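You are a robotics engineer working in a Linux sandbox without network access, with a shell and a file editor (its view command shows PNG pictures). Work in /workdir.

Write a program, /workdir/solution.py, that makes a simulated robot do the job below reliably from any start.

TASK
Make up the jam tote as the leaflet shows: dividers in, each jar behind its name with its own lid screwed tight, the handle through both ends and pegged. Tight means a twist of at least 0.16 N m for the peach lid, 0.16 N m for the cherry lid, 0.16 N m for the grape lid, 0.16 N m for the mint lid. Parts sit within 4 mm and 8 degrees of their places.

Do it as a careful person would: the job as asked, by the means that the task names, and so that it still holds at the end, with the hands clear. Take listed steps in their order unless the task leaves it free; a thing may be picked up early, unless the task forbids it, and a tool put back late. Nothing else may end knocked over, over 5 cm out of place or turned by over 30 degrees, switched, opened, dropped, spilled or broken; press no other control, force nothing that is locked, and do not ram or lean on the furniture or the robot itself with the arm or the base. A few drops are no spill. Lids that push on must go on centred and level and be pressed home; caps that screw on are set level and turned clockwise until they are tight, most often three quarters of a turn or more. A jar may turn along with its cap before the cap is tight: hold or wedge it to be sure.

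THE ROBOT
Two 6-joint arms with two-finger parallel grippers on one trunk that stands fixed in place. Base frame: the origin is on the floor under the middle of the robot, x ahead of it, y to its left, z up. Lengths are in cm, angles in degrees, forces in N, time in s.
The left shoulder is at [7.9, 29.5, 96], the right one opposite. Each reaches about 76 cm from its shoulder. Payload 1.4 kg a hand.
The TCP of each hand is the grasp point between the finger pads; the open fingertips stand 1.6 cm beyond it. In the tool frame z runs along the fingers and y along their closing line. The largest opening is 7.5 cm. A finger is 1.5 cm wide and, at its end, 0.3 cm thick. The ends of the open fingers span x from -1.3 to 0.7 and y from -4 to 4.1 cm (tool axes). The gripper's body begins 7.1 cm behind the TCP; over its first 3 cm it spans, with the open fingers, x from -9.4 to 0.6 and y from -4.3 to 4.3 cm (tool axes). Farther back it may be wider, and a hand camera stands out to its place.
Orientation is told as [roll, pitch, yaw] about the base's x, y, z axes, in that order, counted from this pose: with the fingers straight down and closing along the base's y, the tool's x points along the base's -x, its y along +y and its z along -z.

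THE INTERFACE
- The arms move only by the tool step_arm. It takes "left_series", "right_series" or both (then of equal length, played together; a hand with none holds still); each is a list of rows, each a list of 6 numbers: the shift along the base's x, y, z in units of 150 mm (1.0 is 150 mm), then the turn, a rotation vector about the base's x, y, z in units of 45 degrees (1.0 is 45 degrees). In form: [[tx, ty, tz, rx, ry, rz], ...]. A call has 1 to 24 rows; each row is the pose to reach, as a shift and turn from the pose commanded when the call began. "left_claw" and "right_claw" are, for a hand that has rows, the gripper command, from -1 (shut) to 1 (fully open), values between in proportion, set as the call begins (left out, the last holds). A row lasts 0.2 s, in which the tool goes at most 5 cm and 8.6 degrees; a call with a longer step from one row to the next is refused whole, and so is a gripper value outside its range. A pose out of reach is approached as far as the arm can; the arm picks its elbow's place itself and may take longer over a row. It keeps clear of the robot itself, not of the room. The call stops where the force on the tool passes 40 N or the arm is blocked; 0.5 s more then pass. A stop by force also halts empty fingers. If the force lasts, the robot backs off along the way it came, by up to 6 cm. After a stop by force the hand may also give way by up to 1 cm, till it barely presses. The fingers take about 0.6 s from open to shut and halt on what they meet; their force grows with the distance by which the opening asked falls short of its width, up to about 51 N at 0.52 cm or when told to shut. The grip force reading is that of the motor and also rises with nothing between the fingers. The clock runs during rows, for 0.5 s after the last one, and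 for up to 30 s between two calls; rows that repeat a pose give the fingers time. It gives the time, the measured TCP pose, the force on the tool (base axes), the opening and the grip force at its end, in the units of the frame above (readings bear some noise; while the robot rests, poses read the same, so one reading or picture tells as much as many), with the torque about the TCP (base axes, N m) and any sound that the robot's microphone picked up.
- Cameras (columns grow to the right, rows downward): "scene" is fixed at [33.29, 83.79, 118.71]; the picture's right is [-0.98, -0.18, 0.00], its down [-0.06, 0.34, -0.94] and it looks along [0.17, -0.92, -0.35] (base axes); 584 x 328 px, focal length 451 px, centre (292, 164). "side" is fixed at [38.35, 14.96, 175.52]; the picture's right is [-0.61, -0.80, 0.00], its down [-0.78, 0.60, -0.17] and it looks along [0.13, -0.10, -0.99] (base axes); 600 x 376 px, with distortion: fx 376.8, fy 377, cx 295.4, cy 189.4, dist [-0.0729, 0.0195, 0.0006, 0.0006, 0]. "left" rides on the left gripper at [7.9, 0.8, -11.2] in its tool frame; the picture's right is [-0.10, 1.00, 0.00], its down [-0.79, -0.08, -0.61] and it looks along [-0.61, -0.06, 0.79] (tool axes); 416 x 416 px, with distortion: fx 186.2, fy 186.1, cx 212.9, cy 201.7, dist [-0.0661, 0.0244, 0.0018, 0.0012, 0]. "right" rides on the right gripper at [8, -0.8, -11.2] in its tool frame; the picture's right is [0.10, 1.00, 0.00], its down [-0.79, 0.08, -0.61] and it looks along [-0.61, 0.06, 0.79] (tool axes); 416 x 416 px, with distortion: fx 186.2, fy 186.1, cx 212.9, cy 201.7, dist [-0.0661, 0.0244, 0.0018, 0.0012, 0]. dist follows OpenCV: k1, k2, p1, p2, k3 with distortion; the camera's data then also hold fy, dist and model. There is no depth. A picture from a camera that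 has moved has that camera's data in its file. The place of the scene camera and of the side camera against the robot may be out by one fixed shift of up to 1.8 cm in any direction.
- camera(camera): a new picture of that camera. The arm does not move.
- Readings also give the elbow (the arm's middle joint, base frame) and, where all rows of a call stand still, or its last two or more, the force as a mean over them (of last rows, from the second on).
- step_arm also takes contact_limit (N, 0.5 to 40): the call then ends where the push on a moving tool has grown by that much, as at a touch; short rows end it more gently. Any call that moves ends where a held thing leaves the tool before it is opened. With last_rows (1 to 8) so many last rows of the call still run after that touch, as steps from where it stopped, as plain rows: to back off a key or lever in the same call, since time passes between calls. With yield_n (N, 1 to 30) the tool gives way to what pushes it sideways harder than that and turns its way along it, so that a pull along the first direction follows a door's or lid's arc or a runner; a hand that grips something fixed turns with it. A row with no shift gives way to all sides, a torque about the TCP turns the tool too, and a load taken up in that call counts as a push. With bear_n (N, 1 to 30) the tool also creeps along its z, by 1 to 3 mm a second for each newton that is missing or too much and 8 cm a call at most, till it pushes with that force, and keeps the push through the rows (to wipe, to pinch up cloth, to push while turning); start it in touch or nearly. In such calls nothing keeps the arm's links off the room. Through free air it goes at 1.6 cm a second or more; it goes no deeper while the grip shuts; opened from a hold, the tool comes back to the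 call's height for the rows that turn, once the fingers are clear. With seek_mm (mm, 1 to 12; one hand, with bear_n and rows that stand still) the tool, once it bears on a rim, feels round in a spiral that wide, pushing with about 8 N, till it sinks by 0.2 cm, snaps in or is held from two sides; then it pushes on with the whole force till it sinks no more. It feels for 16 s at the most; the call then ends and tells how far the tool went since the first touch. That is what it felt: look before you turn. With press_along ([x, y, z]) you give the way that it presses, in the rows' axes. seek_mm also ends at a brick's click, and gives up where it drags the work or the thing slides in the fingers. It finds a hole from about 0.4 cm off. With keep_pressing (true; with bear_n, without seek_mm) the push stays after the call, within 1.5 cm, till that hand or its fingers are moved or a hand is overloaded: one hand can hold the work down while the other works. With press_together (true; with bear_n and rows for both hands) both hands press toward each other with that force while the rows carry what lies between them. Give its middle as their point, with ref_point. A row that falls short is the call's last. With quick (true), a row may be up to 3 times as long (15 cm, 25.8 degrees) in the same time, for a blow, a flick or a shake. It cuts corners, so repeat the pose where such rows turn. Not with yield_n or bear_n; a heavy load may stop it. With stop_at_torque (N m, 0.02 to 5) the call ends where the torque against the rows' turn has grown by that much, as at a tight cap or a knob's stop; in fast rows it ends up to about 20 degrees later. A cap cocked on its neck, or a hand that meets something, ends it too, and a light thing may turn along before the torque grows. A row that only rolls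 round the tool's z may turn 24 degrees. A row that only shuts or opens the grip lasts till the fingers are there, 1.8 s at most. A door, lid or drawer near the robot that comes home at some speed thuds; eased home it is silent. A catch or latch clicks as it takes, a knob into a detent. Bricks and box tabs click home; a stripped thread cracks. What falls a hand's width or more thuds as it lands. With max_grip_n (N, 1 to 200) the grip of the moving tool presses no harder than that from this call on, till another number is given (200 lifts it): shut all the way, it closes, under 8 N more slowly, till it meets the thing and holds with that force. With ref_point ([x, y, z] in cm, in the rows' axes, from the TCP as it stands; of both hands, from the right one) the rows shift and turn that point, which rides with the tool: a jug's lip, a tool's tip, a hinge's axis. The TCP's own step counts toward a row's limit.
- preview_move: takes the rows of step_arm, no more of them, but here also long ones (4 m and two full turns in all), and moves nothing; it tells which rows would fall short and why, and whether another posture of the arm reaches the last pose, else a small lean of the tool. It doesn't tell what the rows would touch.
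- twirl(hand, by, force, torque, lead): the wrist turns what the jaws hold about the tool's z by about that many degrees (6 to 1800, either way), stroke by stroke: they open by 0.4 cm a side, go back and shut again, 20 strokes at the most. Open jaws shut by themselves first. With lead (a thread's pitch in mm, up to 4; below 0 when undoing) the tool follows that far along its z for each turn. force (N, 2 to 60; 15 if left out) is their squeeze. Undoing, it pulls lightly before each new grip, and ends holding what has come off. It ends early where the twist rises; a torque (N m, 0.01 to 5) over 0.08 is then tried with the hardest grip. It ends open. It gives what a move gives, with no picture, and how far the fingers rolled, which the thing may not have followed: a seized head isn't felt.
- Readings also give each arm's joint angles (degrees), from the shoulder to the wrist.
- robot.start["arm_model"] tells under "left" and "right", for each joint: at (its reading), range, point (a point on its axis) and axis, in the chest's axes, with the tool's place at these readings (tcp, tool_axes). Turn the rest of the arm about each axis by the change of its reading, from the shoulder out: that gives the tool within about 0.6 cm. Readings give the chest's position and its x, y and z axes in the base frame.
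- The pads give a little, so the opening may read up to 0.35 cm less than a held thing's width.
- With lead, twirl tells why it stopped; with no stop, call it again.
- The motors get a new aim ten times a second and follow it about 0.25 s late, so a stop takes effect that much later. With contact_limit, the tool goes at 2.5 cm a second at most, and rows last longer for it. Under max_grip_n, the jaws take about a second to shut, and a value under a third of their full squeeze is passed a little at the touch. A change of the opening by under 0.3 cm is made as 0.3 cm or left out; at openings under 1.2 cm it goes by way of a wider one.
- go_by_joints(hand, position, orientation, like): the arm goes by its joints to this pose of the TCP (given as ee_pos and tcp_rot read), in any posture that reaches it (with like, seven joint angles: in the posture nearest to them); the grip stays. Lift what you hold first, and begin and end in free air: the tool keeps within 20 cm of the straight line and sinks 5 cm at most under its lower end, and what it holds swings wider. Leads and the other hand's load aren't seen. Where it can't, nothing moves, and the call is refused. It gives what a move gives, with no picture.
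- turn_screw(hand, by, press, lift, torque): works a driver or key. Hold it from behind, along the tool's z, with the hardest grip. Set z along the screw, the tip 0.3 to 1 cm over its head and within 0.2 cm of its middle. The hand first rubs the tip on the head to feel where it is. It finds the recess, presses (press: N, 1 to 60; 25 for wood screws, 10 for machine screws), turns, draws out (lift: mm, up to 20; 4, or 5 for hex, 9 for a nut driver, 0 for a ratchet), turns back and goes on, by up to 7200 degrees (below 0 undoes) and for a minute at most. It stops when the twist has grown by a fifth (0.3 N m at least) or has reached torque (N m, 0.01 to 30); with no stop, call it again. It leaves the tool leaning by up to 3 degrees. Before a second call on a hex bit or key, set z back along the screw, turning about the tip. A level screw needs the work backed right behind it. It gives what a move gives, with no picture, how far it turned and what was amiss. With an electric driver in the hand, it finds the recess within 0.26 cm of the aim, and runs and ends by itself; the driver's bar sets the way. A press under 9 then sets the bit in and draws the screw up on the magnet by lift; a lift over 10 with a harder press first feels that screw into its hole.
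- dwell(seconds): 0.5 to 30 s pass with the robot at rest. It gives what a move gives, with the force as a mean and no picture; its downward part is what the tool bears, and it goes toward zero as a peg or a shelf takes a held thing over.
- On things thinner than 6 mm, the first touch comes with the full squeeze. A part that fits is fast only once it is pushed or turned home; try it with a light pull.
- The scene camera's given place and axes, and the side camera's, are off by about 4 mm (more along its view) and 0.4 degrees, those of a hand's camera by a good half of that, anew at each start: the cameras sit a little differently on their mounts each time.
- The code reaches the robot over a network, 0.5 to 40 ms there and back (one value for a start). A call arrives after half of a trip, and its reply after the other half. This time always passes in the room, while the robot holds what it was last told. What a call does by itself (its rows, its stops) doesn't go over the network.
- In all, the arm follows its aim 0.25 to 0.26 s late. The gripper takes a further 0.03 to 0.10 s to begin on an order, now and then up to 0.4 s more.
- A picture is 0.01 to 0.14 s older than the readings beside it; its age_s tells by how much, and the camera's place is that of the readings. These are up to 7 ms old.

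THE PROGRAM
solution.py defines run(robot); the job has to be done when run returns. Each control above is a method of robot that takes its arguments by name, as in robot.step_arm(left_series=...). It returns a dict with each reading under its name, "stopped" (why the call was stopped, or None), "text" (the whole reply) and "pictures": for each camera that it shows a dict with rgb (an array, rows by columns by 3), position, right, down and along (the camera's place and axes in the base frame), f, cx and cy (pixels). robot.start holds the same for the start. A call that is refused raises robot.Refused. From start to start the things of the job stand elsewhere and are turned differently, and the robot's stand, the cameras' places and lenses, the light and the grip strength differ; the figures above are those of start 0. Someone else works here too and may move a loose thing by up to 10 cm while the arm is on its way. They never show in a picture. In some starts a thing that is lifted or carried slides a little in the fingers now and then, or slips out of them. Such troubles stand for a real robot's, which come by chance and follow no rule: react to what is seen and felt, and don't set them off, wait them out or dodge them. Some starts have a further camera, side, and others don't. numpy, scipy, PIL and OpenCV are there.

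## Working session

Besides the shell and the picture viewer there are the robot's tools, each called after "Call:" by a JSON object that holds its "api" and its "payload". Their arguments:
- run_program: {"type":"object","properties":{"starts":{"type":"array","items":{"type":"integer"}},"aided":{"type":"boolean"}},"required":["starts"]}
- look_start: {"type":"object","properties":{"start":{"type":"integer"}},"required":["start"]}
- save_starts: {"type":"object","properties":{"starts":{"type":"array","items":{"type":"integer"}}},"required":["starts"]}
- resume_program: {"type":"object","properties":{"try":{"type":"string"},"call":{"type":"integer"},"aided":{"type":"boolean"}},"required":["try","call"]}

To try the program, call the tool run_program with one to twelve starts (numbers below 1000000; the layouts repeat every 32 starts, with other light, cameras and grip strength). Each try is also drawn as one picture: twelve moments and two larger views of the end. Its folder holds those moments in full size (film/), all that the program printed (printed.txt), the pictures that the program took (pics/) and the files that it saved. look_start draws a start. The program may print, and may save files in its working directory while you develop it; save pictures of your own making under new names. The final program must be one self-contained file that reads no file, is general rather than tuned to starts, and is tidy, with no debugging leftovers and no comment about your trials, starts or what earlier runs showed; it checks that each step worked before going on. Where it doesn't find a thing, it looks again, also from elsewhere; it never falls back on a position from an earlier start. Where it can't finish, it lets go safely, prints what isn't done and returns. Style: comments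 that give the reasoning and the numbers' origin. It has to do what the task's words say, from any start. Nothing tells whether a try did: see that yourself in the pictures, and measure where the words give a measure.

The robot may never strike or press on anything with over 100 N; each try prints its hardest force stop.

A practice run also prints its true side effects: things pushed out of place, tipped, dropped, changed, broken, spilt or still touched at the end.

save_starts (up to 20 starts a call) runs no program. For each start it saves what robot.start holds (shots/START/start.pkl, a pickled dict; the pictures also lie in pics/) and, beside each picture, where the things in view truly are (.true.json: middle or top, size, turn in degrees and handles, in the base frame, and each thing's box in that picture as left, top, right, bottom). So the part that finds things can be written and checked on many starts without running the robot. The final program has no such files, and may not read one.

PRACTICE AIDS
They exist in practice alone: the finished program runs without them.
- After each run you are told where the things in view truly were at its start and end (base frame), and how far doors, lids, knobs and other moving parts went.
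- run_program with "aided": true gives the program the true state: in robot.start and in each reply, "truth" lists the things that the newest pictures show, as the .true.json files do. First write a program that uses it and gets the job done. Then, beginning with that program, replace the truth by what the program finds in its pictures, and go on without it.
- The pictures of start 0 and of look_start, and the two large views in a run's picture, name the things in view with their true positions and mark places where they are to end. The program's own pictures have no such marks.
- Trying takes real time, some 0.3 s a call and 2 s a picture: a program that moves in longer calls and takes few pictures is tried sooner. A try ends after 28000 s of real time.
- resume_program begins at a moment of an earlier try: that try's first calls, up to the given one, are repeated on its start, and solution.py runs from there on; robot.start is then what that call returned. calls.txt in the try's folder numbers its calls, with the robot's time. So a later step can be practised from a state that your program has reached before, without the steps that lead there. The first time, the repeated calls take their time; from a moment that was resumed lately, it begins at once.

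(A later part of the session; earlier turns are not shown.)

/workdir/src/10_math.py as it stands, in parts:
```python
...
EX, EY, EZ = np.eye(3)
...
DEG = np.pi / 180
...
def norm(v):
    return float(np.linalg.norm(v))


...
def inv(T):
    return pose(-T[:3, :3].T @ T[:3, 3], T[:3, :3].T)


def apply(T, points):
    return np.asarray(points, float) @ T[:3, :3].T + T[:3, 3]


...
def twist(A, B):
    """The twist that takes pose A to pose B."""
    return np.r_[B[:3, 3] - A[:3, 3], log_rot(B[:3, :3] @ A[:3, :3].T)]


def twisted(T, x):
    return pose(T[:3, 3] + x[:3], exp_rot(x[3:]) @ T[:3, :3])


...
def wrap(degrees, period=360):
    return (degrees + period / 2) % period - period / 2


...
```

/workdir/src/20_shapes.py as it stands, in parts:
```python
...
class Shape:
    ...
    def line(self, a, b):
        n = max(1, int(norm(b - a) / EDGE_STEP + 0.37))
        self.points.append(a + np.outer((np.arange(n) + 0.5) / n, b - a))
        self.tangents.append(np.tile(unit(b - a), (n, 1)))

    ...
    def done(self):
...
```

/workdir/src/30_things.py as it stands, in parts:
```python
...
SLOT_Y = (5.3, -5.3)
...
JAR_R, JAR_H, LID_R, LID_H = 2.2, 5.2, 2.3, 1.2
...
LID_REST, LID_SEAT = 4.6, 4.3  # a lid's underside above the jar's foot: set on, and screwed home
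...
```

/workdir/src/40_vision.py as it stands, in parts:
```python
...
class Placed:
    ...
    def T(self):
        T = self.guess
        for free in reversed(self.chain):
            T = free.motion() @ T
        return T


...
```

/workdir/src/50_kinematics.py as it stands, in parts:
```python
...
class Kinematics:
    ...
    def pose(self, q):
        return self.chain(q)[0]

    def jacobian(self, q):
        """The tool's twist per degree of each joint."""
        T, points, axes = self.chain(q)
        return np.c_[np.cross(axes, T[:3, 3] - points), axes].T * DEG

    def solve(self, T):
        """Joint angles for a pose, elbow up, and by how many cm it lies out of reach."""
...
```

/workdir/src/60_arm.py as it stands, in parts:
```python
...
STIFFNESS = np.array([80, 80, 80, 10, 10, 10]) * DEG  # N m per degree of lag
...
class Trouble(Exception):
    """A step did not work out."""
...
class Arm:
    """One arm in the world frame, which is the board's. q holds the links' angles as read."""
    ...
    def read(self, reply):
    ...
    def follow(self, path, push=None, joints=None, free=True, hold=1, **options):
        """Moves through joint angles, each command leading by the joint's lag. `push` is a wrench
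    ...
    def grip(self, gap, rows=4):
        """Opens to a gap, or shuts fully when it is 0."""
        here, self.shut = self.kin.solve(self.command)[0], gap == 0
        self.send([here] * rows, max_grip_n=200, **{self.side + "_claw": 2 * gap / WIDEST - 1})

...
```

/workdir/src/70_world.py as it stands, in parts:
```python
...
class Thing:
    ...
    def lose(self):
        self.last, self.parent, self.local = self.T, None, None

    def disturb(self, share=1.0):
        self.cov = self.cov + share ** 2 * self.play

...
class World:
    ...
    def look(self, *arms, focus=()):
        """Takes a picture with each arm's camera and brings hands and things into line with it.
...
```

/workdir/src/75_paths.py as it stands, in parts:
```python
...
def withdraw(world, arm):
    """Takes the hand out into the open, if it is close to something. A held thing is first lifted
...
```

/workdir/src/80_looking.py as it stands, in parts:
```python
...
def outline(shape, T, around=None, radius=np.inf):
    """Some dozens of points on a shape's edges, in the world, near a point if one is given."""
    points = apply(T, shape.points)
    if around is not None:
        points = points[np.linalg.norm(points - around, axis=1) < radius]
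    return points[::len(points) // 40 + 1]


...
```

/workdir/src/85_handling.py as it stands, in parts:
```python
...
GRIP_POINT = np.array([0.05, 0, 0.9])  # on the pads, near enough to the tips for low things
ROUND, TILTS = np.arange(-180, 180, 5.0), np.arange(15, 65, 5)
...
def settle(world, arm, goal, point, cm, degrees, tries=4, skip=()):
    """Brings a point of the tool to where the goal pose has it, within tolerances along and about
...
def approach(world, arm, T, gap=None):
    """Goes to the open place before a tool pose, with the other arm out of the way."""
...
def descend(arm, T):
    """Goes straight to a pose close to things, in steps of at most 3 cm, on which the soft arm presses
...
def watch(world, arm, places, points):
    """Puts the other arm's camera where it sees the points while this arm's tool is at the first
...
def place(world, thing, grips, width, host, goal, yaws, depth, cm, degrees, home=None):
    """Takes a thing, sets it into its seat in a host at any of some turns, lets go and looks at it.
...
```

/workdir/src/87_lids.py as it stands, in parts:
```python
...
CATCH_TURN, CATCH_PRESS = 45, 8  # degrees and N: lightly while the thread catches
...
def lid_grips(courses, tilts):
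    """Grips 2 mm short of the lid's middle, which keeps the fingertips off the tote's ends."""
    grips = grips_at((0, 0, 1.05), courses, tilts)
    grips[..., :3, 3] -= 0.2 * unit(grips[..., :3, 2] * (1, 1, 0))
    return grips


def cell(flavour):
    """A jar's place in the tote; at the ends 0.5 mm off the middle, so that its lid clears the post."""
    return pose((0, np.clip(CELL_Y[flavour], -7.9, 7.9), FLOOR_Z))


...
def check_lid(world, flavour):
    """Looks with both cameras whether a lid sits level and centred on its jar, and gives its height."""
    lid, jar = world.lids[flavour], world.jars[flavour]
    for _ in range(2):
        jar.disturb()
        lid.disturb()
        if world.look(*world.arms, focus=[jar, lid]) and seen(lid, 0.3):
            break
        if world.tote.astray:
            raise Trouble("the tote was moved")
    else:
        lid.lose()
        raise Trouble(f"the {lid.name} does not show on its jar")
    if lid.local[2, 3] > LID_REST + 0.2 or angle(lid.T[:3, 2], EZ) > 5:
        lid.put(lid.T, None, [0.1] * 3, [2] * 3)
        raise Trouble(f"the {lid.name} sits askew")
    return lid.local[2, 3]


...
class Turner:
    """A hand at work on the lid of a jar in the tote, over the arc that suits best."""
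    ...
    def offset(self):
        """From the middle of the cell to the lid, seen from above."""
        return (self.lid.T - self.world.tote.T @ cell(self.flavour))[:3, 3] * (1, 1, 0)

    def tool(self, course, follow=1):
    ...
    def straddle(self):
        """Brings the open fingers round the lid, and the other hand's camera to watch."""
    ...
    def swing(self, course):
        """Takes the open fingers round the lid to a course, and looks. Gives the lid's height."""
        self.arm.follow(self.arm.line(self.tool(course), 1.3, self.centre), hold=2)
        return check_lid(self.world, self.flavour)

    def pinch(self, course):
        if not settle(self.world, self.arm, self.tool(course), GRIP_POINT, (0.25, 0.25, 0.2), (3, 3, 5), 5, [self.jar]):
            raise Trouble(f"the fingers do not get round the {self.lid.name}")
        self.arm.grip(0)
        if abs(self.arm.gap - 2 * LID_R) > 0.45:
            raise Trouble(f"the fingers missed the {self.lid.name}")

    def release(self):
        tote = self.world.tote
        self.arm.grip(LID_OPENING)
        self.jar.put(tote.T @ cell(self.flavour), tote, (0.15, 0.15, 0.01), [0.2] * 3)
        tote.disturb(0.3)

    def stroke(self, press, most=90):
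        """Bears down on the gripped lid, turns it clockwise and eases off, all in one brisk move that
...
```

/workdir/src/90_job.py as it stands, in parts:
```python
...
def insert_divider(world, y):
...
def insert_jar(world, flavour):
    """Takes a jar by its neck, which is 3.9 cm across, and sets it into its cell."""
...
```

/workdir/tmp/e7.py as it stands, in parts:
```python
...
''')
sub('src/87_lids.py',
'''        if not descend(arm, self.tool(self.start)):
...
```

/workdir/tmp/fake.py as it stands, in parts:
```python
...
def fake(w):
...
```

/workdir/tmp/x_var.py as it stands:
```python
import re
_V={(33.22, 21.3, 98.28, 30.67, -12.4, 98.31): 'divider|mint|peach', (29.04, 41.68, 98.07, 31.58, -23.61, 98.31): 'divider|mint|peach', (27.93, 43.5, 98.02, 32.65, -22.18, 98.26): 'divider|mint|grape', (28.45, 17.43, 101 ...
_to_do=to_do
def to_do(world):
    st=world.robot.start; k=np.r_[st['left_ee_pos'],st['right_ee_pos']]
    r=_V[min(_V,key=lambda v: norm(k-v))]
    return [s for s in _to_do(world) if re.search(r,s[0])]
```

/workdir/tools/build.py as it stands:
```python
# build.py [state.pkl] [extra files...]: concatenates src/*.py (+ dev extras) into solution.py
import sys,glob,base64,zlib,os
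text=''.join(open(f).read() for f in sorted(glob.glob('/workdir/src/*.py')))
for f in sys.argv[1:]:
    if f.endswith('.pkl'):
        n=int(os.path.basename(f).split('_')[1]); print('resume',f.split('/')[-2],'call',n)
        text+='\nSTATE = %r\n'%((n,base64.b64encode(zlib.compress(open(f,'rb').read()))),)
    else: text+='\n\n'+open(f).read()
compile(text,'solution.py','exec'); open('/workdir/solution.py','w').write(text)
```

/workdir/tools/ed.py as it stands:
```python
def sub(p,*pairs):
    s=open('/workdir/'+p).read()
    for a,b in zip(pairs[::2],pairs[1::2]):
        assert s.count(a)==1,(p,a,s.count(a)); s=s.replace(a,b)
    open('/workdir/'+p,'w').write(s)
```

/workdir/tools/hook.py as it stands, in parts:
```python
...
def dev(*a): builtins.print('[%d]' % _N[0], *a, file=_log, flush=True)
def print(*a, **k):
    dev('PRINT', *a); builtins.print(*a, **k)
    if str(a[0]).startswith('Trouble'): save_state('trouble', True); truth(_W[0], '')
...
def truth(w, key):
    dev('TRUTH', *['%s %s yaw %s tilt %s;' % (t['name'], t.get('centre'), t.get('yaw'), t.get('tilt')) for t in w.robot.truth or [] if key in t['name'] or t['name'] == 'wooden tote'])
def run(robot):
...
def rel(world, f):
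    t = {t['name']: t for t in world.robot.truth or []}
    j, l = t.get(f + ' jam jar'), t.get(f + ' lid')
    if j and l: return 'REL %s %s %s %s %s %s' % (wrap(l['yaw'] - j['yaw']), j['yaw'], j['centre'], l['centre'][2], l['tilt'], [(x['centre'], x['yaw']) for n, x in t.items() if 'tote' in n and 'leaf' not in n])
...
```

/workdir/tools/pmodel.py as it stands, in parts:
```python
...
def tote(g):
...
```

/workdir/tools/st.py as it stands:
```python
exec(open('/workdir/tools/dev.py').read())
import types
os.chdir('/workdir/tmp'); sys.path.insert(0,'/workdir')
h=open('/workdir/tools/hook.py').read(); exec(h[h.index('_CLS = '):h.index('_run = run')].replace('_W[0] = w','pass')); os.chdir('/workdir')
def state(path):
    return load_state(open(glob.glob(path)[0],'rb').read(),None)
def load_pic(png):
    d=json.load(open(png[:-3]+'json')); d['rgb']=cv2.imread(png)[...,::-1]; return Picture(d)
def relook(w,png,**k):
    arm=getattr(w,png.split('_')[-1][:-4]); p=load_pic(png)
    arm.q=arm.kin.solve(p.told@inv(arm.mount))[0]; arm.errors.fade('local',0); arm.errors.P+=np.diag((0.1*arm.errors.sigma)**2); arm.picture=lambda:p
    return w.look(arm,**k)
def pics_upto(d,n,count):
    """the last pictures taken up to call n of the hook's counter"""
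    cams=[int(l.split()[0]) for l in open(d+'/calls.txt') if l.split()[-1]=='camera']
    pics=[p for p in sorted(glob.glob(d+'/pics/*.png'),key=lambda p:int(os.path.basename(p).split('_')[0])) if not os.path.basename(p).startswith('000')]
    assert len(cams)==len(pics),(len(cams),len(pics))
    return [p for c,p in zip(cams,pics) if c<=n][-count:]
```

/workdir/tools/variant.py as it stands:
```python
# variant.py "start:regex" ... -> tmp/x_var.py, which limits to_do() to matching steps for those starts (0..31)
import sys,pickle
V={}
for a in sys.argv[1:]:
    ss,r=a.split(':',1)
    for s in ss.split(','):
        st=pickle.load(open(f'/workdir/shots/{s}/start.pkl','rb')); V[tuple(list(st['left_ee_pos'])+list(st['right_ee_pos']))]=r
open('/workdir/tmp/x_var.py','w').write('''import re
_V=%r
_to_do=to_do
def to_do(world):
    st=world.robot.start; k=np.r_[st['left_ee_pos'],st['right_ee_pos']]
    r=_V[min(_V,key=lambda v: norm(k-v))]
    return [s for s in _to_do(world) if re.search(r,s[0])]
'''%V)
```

```bash
cd /workdir && cat src/50_kinematics.py | sed -n 1,105p; cat > tmp/t15.py <<'E'
exec(open('/workdir/tools/st.py').read())
import re
np.set_printoptions(precision=0)
for s in (112,113,114,115,117,118,121,122):
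    d=f'runs/039_start{s}'; L=open(d+'/dev.txt').read().split('\n'); done=set()
    for l in L:
        if ' turner ' not in l: continue
        _,_,fl,side,tilt,a,b=l.split()[:7]
        if fl in done or (fl=='peach' and s>115): continue
        done.add(fl); w=state(f'{d}/state_*set-the-{fl}-lid*'); arm=getattr(w,side); tilt,a,b=float(tilt),float(a),float(b); b=max(b,a-24)
        c=inv(lid_grips([0],[tilt])[0,0])[:3,3]; o=[]
        for course in (a,b):
            q=arm.solve(pose(w.lids[fl].T[:3,3])@lid_grips([course],[tilt])[0,0])[0]; F=-24*EZ
            lead=arm.jacobian(q).T@(np.r_[F,np.cross(arm.pose(q)[:3,:3]@c,F)/100]*[.01,.01,.01,1,1,1]/DEG)*(1/STIFFNESS+arm.errors['sag'])
            o+=[q,lead]
        print(s,fl,side[0],int(tilt),'q',o[0],'->',o[2],'cmd',o[2]+o[3],'tcp',arm.kin.pose(o[2]+o[3])[:3,3])
E
OMP_NUM_THREADS=1 python3 tmp/t15.py
```

```text
# ---------------------------------------------------------------- kinematics
# Joint angles here are geometric, in degrees: azimuth, the three pitches (positive downward),
# wrist yaw and roll. All functions take one pose or a stack of them.


def turns(axis, degrees):
    """A stack of rotations about base axis 0, 1 or 2."""
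    c, s = np.cos(np.multiply(degrees, DEG)), np.sin(np.multiply(degrees, DEG))
    R = np.zeros(np.shape(c) + (3, 3))
    i, j = (axis + 1) % 3, (axis + 2) % 3
    R[..., axis, axis], R[..., i, i], R[..., j, j], R[..., i, j], R[..., j, i] = 1, c, c, -s, s
    return R


def poses(p, R):
    T = np.zeros(np.broadcast_shapes(np.shape(p)[:-1], R.shape[:-2]) + (4, 4))
    T[..., :3, :3], T[..., :3, 3], T[..., 3, 3] = R, p, 1
    return T


def aimed(course, tilt, lean=0.0):
    """Tool axes with the fingers tilted from straight down toward a course, then leant to its left."""
    return turns(2, course) @ turns(1, np.negative(tilt)) @ turns(0, lean) @ FINGERS_DOWN


class Kinematics:
    """The arm as its motors see it; lengths and limits come from the robot's own model."""

    def __init__(self, start, side):
        model = start["arm_model"][side]
        chest = pose(start["chest position"], square(np.array(start["chest axes"]).T))
        used = [i for i, (low, high) in enumerate(model["range"]) if high > low]
        points = apply(chest, np.array(model["point"])[used])
        axes = np.array(model["axis"])[used] @ chest[:3, :3].T
        tool = chest @ pose(model["tcp"], square(np.array(model["tool_axes"]).T))
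        wrist = points[5] + axes[5] * ((points[4] - points[5]) @ axes[5])  # where the last two axes meet
        self.base = np.r_[points[0, :2], points[1, 2]]
        self.lengths = np.linalg.norm(np.diff([self.base, *points[1:4], wrist], axis=0), axis=1)
        self.tip = -apply(inv(tool), wrist)
        here = self.solve(tool)[0]
        sense = np.sign((self.chain(here)[2] * axes).sum(1))
        travel = np.array(model["range"])[used] - np.array(model["at"])[used, None]
        self.stops = np.sort(here[:, None] + sense[:, None] * travel).T
        self.low, self.high = self.stops.copy()
        self.low[2] = 26  # a straighter elbow follows its commands poorly

    def chain(self, q):
        """The tool's pose, and a point on and the direction of each joint axis."""
        q = np.asarray(q, float)
        plane = turns(2, q[..., 0])
        out, across = plane[..., 0], plane[..., 1]
        pitch = np.cumsum(q[..., 1:4], -1)
        points = [self.base + 0 * out, self.base + self.lengths[0] * out]
        for i in range(3):
            p = pitch[..., i, None] * DEG
            points.append(points[-1] + self.lengths[i + 1] * (np.cos(p) * out - np.sin(p) * EZ))
        wrist = plane @ turns(1, pitch[..., 2] + 90)
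        R = wrist @ turns(0, q[..., 4]) @ turns(2, q[..., 5])
        axes = [plane[..., 2], across, across, across, wrist[..., 0], R[..., 2]]
        return poses(points[-1] + R @ self.tip, R), np.stack(points + points[-1:], -2), np.stack(axes, -2)

    def pose(self, q):
        return self.chain(q)[0]

    def jacobian(self, q):
        """The tool's twist per degree of each joint."""
        T, points, axes = self.chain(q)
        return np.c_[np.cross(axes, T[:3, 3] - points), axes].T * DEG

    def solve(self, T):
        """Joint angles for a pose, elbow up, and by how many cm it lies out of reach."""
        R = T[..., :3, :3]
        wrist = T[..., :3, 3] - R @ self.tip - self.base
        azimuth = np.arctan2(wrist[..., 1], wrist[..., 0]) / DEG
        local = turns(2, -azimuth) @ R
        pitch = np.arctan2(local[..., 0, 2], local[..., 2, 2]) % (2 * np.pi) - np.pi / 2
        rest = turns(1, -pitch / DEG - 90) @ local
        offset, upper, fore, last = self.lengths
        out = np.hypot(wrist[..., 0], wrist[..., 1]) - offset - last * np.cos(pitch)
        down = -wrist[..., 2] - last * np.sin(pitch)
        span = np.hypot(out, down)
        elbow = np.arccos(np.clip((span ** 2 - upper ** 2 - fore ** 2) / (2 * upper * fore), -1, 1))
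        shoulder = np.arctan2(down, out) - np.arctan2(fore * np.sin(elbow), upper + fore * np.cos(elbow))
        q = np.stack([azimuth * DEG, shoulder, elbow, pitch - shoulder - elbow,
                      np.arctan2(-rest[..., 1, 2], rest[..., 2, 2]),
                      np.arctan2(-rest[..., 0, 1], rest[..., 0, 0])], -1) / DEG
        return q, np.maximum(span - upper - fore, 0)

    def leeway(self, q):
        """Degrees to the nearest joint limit."""
        return np.minimum(q - self.low, self.high - q).min(-1)

    def within(self, q):
        """The nearest joint angles that can be commanded."""
        return np.clip(q, self.stops[0] + 1, self.stops[1] - 1)

    def gravity(self, q):
        """The torque (N m) that the arm's weight puts on each joint, from rough link masses."""
        _, P, A = self.chain(q)
        links = ((1, 1.5, (P[..., 1, :] + P[..., 2, :]) / 2), (2, 1.0, (P[..., 2, :] + P[..., 3, :]) / 2),
                 (3, 0.8, P[..., 4, :]), (5, 0.8, P[..., 5, :] + 7 * A[..., 5, :]))
        return sum((np.arange(6) <= last) * kg * 0.0981 * (np.cross(EZ, centre[..., None, :] - P) * A).sum(-1)
                   for last, kg, centre in links)
112 peach r 45 q [ 28. -31.  46.  39. -31. -42.] -> [ 32. -38.  61.  22. -13. -19.] cmd [ 32. -28.  68.  42. -10. -19.] tcp [43. -5. 68.]
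112 mint l 60 q [-38. -27.  52.  10.   8.  10.] -> [-34. -22.  41.  20.  26.  22.] cmd [-34. -11.  49.  45.  20.  22.] tcp [42.  0. 62.]
113 peach r 45 q [ 22. -38.  58.  35. -36. -42.] -> [ 26. -44.  73.  16. -19. -17.] cmd [ 26. -35.  80.  36. -15. -17.] tcp [42. -9. 69.]
113 mint r 45 q [ 25. -41.  63.  51.  41.  70.] -> [ 25. -30.  41.  76.  43.  91.] cmd [ 25. -22.  46.  76.  29.  91.] tcp [ 49. -15.  72.]
113 grape r 30 q [ 15. -32.  42.  68. -30. -70.] -> [ 16. -41.  59.  48. -23. -43.] cmd [ 16. -33.  65.  57. -18. -43.] tcp [ 47. -16.  73.]
113 cherry r 40 q [ 11. -40.  61.  43. -35. -51.] -> [ 14. -48.  76.  24. -22. -25.] cmd [ 14. -39.  82.  39. -16. -25.] tcp [ 44. -18.  71.]
114 peach r 50 q [ 33. -26.  41.  34. -25. -26.] -> [ 36. -32.  53.  21.  -8.  -9.] cmd [ 36. -21.  61.  44.  -6.  -9.] tcp [41. -3. 65.]
114 mint l 45 q [-35. -35.  56.  23.   8.  10.] -> [-32. -29.  43.  37.  27.  32.] cmd [-32. -19.  50.  54.  20.  32.] tcp [44.  2. 67.]
115 peach r 45 q [ 28. -35.  54.  31. -32. -31.] -> [ 32. -42.  68.  15. -14.  -7.] cmd [ 32. -32.  75.  35. -11.  -7.] tcp [41. -5. 69.]
115 mint l 55 q [-39. -35.  62.   4.   9.   6.] -> [-35. -31.  52.  14.  29.  21.] cmd [-35. -19.  60.  36.  22.  21.] tcp [42. -1. 65.]
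117 mint l 45 q [-30. -36.  59.  28.  12.  13.] -> [-26. -29.  43.  45.  30.  36.] cmd [-26. -19.  50.  60.  21.  36.] tcp [44.  7. 68.]
118 mint l 45 q [-30. -41.  67.  20.  12.   9.] -> [-26. -35.  54.  35.  30.  32.] cmd [-26. -25.  60.  51.  22.  32.] tcp [44.  7. 69.]
118 grape l 50 q [-28. -48.  85.   3.   1.  -2.] -> [-23. -46.  79.  11.  23.  18.] cmd [-23. -36.  86.  32.  17.  18.] tcp [41. 12. 68.]
118 cherry l 30 q [-22. -42.  62.  41.   8.  10.] -> [-20. -38.  54.  50.  19.  34.] cmd [-20. -29.  60.  60.  14.  34.] tcp [46. 14. 72.]
121 mint l 55 q [-38. -33.  60.   7.  10.   1.] -> [-33. -28.  48.  19.  32.  19.] cmd [-33. -17.  56.  41.  24.  19.] tcp [42. -0. 65.]
122 mint l 45 q [-30. -43.  71.  15.  17.  16.] -> [-26. -37.  57.  32.  34.  40.] cmd [-26. -27.  64.  47.  26.  40.] tcp [45.  6. 69.]
122 grape l 45 q [-29. -49.  83.   8.  -1.  -1.] -> [-24. -48.  79.  12.  20.  20.] cmd [-24. -39.  86.  32.  15.  20.] tcp [41. 11. 70.]
122 cherry l 30 q [-22. -45.  67.  35.  10.  15.] -> [-20. -42.  60.  45.  22.  39.] cmd [-20. -33.  66.  54.  17.  39.] tcp [46. 13. 72.]
```

```bash
cd /workdir && python3 - <<'E'
import sys,json; sys.path.insert(0,'tools')
from ed import sub
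out={}
for s in range(32):
    t=json.load(open(f'shots/{s}/pics/000_scene.true.json')); t=t if isinstance(t,list) else t.get('things',t)
    y=[x for x in t if x['name']=='wooden tote'][0]; out.setdefault(round((y.get('centre') or y.get('middle'))[1]),[]).append(s)
print(out)
sub('src/87_lids.py',
'''        return (self.lid.T - self.world.tote.T @ cell(self.flavour))[:3, 3] * (1, 1, 0)
''','''        return np.clip((self.lid.T - self.world.tote.T @ cell(self.flavour))[:3, 3], -0.4, 0.4) * (1, 1, 0)
''',
'''        if world.tote.astray:
            raise Trouble("the tote was moved")
    else:
        lid.lose()
''','''        if world.tote.astray:
            raise Trouble("the tote was moved")
        if lid.turned > 2 * CATCH_TURN:  # it is on its thread, and the fingers feel it at each stroke
            return lid.local[2, 3]
    else:
        lid.lose()
''',
'''        if abs(self.arm.gap - 2 * LID_R) > 0.45:
            raise Trouble(f"the fingers missed the {self.lid.name}")
''','''        if abs(self.arm.gap - 2 * LID_R) > 0.45:
            if self.arm.gap < 2 * LID_R:  # they hold the jar's bare neck, or nothing
                self.lid.lose()
            raise Trouble(f"the fingers missed the {self.lid.name}")
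''')
E
grep -n "LID_R\b\|JAR_R\|JAR_H\|LID_REST" src/30_things.py | head; cat > tmp/x_lid2.py <<'E'
def _pulse(self, shares, presses, split=False):
    arm, before = self.arm, self.arm.T
    way = twist(before @ pose(self.centre), self.tool(max(self.end, self.start - 28), 0) @ pose(self.centre))
    q = arm.solve(np.array([twisted(before @ pose(self.centre), u * way) @ pose(-self.centre) for u in shares]))[0]
    down = -np.outer(presses, EZ); push = np.c_[down, np.cross(arm.pose(q)[:, :3, :3] @ self.centre, down) / 100]
    t0 = arm.reply['clock']; F = []
    for part in ([slice(0, 2), slice(2, 4), slice(4, None)] if split else [slice(None)]):
        ok = arm.follow(q[part], push=push[part], quick=True, hold=0 if split and part.stop else 1); F.append(arm.force.round())
        if not ok: break
    return round(-twist(before, arm.T)[5] / DEG), round(arm.reply['clock'] - t0, 1), F[:-1], (arm.reply['stopped'] or '')[:60]
def screw_lid(world, flavour):
    t = Turner(world, flavour); t.straddle(); lid = t.lid; check_lid(world, flavour)
    dev('X0', flavour, t.arm.side, t.tilt, t.start, t.end, rel(world, flavour))
    while lid.turned < 300:
        t.pinch(t.start); lid.turned += t.stroke(8 if lid.turned < 45 else 14); t.release(); t.swing(t.start)
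        dev('X run', round(lid.turned), rel(world, flavour))
    split = 'split' in _variant(world)
    for press in (20, 20, 24, 24, 28, 28, 28, 32, 32):
        t.pinch(t.start)
        if split: r = _pulse(t, (0, 0, 0.5, 1, 1, 1, 1), press * np.array((0.5, 1, 1, 1, 0.55, 0.1, 0)), True)
        else: r = _pulse(t, (0, 0.05, 0.3, 0.7, 1, 1, 1, 1), press * np.array((0.4, 0.8, 1, 1, 1, 0.55, 0.1, 0)))
        t.release(); t.swing(t.start)
        dev('X', press, *r, rel(world, flavour))
    lid.tight = True
    withdraw(world, t.arm)
def _variant(world):
    st = world.robot.start; k = np.r_[st['left_ee_pos'], st['right_ee_pos']]
    return _V[min(_V, key=lambda v: norm(k - v))]
def _calib(world):
    lid, jar = world.lids['grape'], world.jars['cherry']
    arm = place(world, lid, lid_grips(ROUND, TILTS), 2 * LID_R, jar, pose((0, 0, LID_REST)), ROUND, JAR_H - LID_REST, (0.08, 0.08, 0.15), (1.2, 1.2, 6))
    withdraw(world, arm); arm = world.left
    def say():
        world.robot.camera(camera='right'); t = {t['name']: t for t in world.robot.truth or []}
        if not ('cherry jam jar' in t and 'grape lid' in t): world.robot.camera(camera='left'); t = {t['name']: t for t in world.robot.truth or []}
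        j, l = t.get('cherry jam jar'), t.get('grape lid')
        return j and l and 'rel %s jar %s %s z %s' % (wrap(l['yaw'] - j['yaw']), j['yaw'], j['centre'][:2], l['centre'][2])
    G = lambda c: lid_grips([c], [3])[0, 0]; centre = inv(G(0))[:3, 3]
    tool = lambda c: pose(lid.T[:3, 3]) @ G(c)
    approach(world, arm, tool(60), 6.0); watch(world, arm, [tool(60), tool(0), tool(-60), arm.T], outline(lid.shape, lid.T))
    world.look(*world.arms, focus=[jar, lid]); descend(arm, tool(60)); dev('C0', say())
    def go(courses, presses, at, hold=0):
        q = arm.solve(np.array([at @ G(c) for c in courses]))[0]; down = -np.outer(presses, EZ)
        return arm.follow(q, push=np.c_[down, np.cross(arm.pose(q)[:, :3, :3] @ centre, down) / 100], quick=True, hold=hold)
    def pinch():
        arm.follow(arm.line(tool(60), 1.3, centre), hold=2); jar.disturb(); lid.disturb(); world.look(*world.arms, focus=[jar, lid])
        settle(world, arm, tool(60), GRIP_POINT, (0.15, 0.15, 0.2), (2, 2, 5), 5, [jar]); arm.grip(0)
        return pose(apply(arm.T, centre))
    for by in (110, 95):
        at = pinch(); c = np.r_[np.linspace(60, 60 - by, 18), 60 - by, 60 - by]; go(c, np.r_[5, np.full(17, 10), 5, 0], at, 1); arm.grip(6.0); dev('C run', say())
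    P = float(_variant(world)[5:])
    for again in range(2):
        at = pinch(); ok = go([60, 59, 58], [P / 3, 2 * P / 3, P], at); c = 58
        while ok and c > -35:
            c -= 3; ok = go([c], [P], at)
            lag = arm.kin.solve(arm.command)[0] - arm.q
            dev('C', P, c, 'F', arm.force, 'M', arm.torque, 'lag6 %.2f' % lag[5], say())
        if ok: go([c] * 3, [P * .6, P * .3, 0], at, 1)
        arm.grip(6.0); dev('C end', say())
        if ok: break
        P -= 7
    withdraw(world, arm)
_work = work
def work(world):
    if _variant(world).startswith('calib'): return _calib(world)
    _work(world)
E
```

```text
15:JAR_R, JAR_H, LID_R, LID_H = 2.2, 5.2, 2.3, 1.2
17:LID_REST, LID_SEAT = 4.6, 4.3  # a lid's underside above the jar's foot: set on, and screwed home
67:    s.lathe([(JAR_R, 1.45), (JAR_R, 2.75)], "unknown", False)
68:    s.circle(JAR_R, 1.45)
69:    s.circle(JAR_R, 2.75)
77:GLASS = Shape().lathe([(JAR_R, 0), (JAR_R, 3.65), (1.95, 4.2), (1.95, JAR_H)], "unknown").done()Traceback (most recent call last):
  File "<stdin>", line 6, in <module>
IndexError: list index out of range
```

```bash
cd /workdir && python3 - <<'E'
import sys,json,glob; sys.path.insert(0,'tools')
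from ed import sub
sub('src/87_lids.py',
'''        return (self.lid.T - self.world.tote.T @ cell(self.flavour))[:3, 3] * (1, 1, 0)
''','''        return np.clip((self.lid.T - self.world.tote.T @ cell(self.flavour))[:3, 3], -0.4, 0.4) * (1, 1, 0)
''',
'''        if world.tote.astray:
            raise Trouble("the tote was moved")
    else:
        lid.lose()
''','''        if world.tote.astray:
            raise Trouble("the tote was moved")
        if lid.turned > 2 * CATCH_TURN:  # it is on its thread, and the fingers feel it at each stroke
            return lid.local[2, 3]
    else:
        lid.lose()
''',
'''        if abs(self.arm.gap - 2 * LID_R) > 0.45:
            raise Trouble(f"the fingers missed the {self.lid.name}")
''','''        if abs(self.arm.gap - 2 * LID_R) > 0.45:
            if self.arm.gap < 2 * LID_R:  # they hold the jar's bare neck, or nothing
                self.lid.lose()
            raise Trouble(f"the fingers missed the {self.lid.name}")
''')
print(open('shots/0/pics/000_scene.true.json').read()[:500])
E
```

```text
{"time_s": 0.0, "things": [{"name": "divider", "centre": [45.5, 13.5, 76.4], "size": [0.4, 5.6, 3.2], "yaw": -90.0, "tilt": 0, "foot_top_z": [74.8, 78.0], "box": [279, 227, 310, 246]}, {"name": "divider", "centre": [45.5, 8.5, 76.4], "size": [0.4, 5.6, 3.2], "yaw": -90.0, "tilt": 0, "foot_top_z": [74.8, 78.0], "box": [285, 215, 314, 233]}, {"name": "peach jam jar", "centre": [61.0, 28.5, 77.4], "size": [4.4, 4.4, 5.2], "yaw": -90.0, "tilt": 0, "foot_top_z": [74.8, 80.0], "box": [165, 248, 195, 2
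```

```bash
cd /workdir && python3 - <<'E'
import json
out={}
for s in range(32):
    t=json.load(open(f'shots/{s}/pics/000_scene.true.json'))['things']
    y=[x for x in t if x['name']=='divider'][0]; out.setdefault(round(max(x['centre'][1] for x in t if x['name']=='divider')-7.5),[]).append(s)
print(out)
E
```

```text
{6: [0, 3, 13, 21, 22, 26], -4: [1, 2, 4, 5, 6, 7, 8, 9, 11, 16, 19, 23, 24, 25, 27, 28], -9: [10, 12, 15, 17, 29, 30], 1: [14, 18, 20, 31]}
```

```bash
cd /workdir && python3 tools/variant.py "0,13:calib30" "3:calib24" "14:calib18" "1,10,2:divider|mint" "4,12:divider|mint|split" "5:divider|peach" "15:divider|peach|split" "18:divider|grape" && python3 tools/build.py tools/hook.py tmp/x_var.py tmp/x_lid2.py && cat tmp/fake.py | head -60
```

```text
# Offline dry run: an ideal robot (goes where told, pictures always fit) to catch coding errors.
exec(open('/workdir/tools/st.py').read())
def dev(*a): print(*a)
def rel(*a): return ''
def save_state(*a): pass
_TW = np.array([1, 1, 1, 57.3, 57.3, 57.3])
CALLS=[0]
def fake(w):
    def send(self, commands, **o):
        CALLS[0]+=1; c=np.array(commands[-1]); self.command=self.kin.pose(c); self.reply={'stopped':None,'text':''}
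        if self.side+'_claw' in o:
            g=(o[self.side+'_claw']+1)*WIDEST/2; self.gap=g if g>0 else GAP(self)
        elif getattr(self,'aim',None) is not None: self.q=self.aim
        else: self.q=self.q+c-self.lastc
        self.aim=None; self.lastc=c
        return True
    f0=Arm.follow
    def follow(self,path,*a,**k): self.aim=np.array(path)[-1]; self.adrift=False; return f0(self,path,*a,**k)
    Arm.send=send; Arm.follow=follow
    def look(self,*arms,focus=()):
        CALLS[0]+=len(arms)
        for t in self.known: t.support=(0.7,100); t.astray=False
        return True
    World.look=look
    w.robot=types.SimpleNamespace(Refused=KeyError)
    for a in w.arms: a.aim=None; a.lastc=a.q
WIDTH=[1.0]
def GAP(arm): return WIDTH[0]
_pick=pick
def pick(world,arm,thing,grip,opening,width): WIDTH[0]=width-0.08; return _pick(world,arm,thing,grip,opening,width)
```

```bash
cd /workdir && cat > tmp/t16.py <<'E'
exec(open('/workdir/tmp/fake.py').read())
w=state('runs/039_start122/state_*put-the-left-div*'); fake(w)
rows=[]; f1=Arm.follow
def f2(self,path,*a,**k): rows.append(len(path)); return f1(self,path,*a,**k)
Arm.follow=f2
r0=route
def route(w,a,g,room):
    t=time.time(); r=r0(w,a,g,room); print('route',room,r and len(r),'%.1fs'%(time.time()-t),end='; '); return r
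dev=lambda *a:None
try:
    insert_divider(w,SLOT_Y[0]); insert_jar(w,'mint'); insert_jar(w,'peach')
except Trouble as e: print('T',e)
print(rows)
E
OMP_NUM_THREADS=1 timeout 300 python3 tmp/t16.py 2>&1 | tail -20
```

```text
route 2.3 1 0.0s; route 2.3 2 0.0s; route 2.3 2 0.2s; route 2.3 2 0.0s; route 2.3 2 0.2s; route 2.3 1 0.0s; route 2.3 2 0.1s; route 2.3 1 0.0s; route 2.3 3 1.4s; [8, 3, 3, 4, 3, 11, 3, 1, 3, 1, 5, 7, 5, 15, 3, 3, 4, 19, 19, 15, 4, 1, 3, 1, 5, 10, 19, 3, 3, 4, 15, 30, 4, 1, 3, 1, 5, 7]
```

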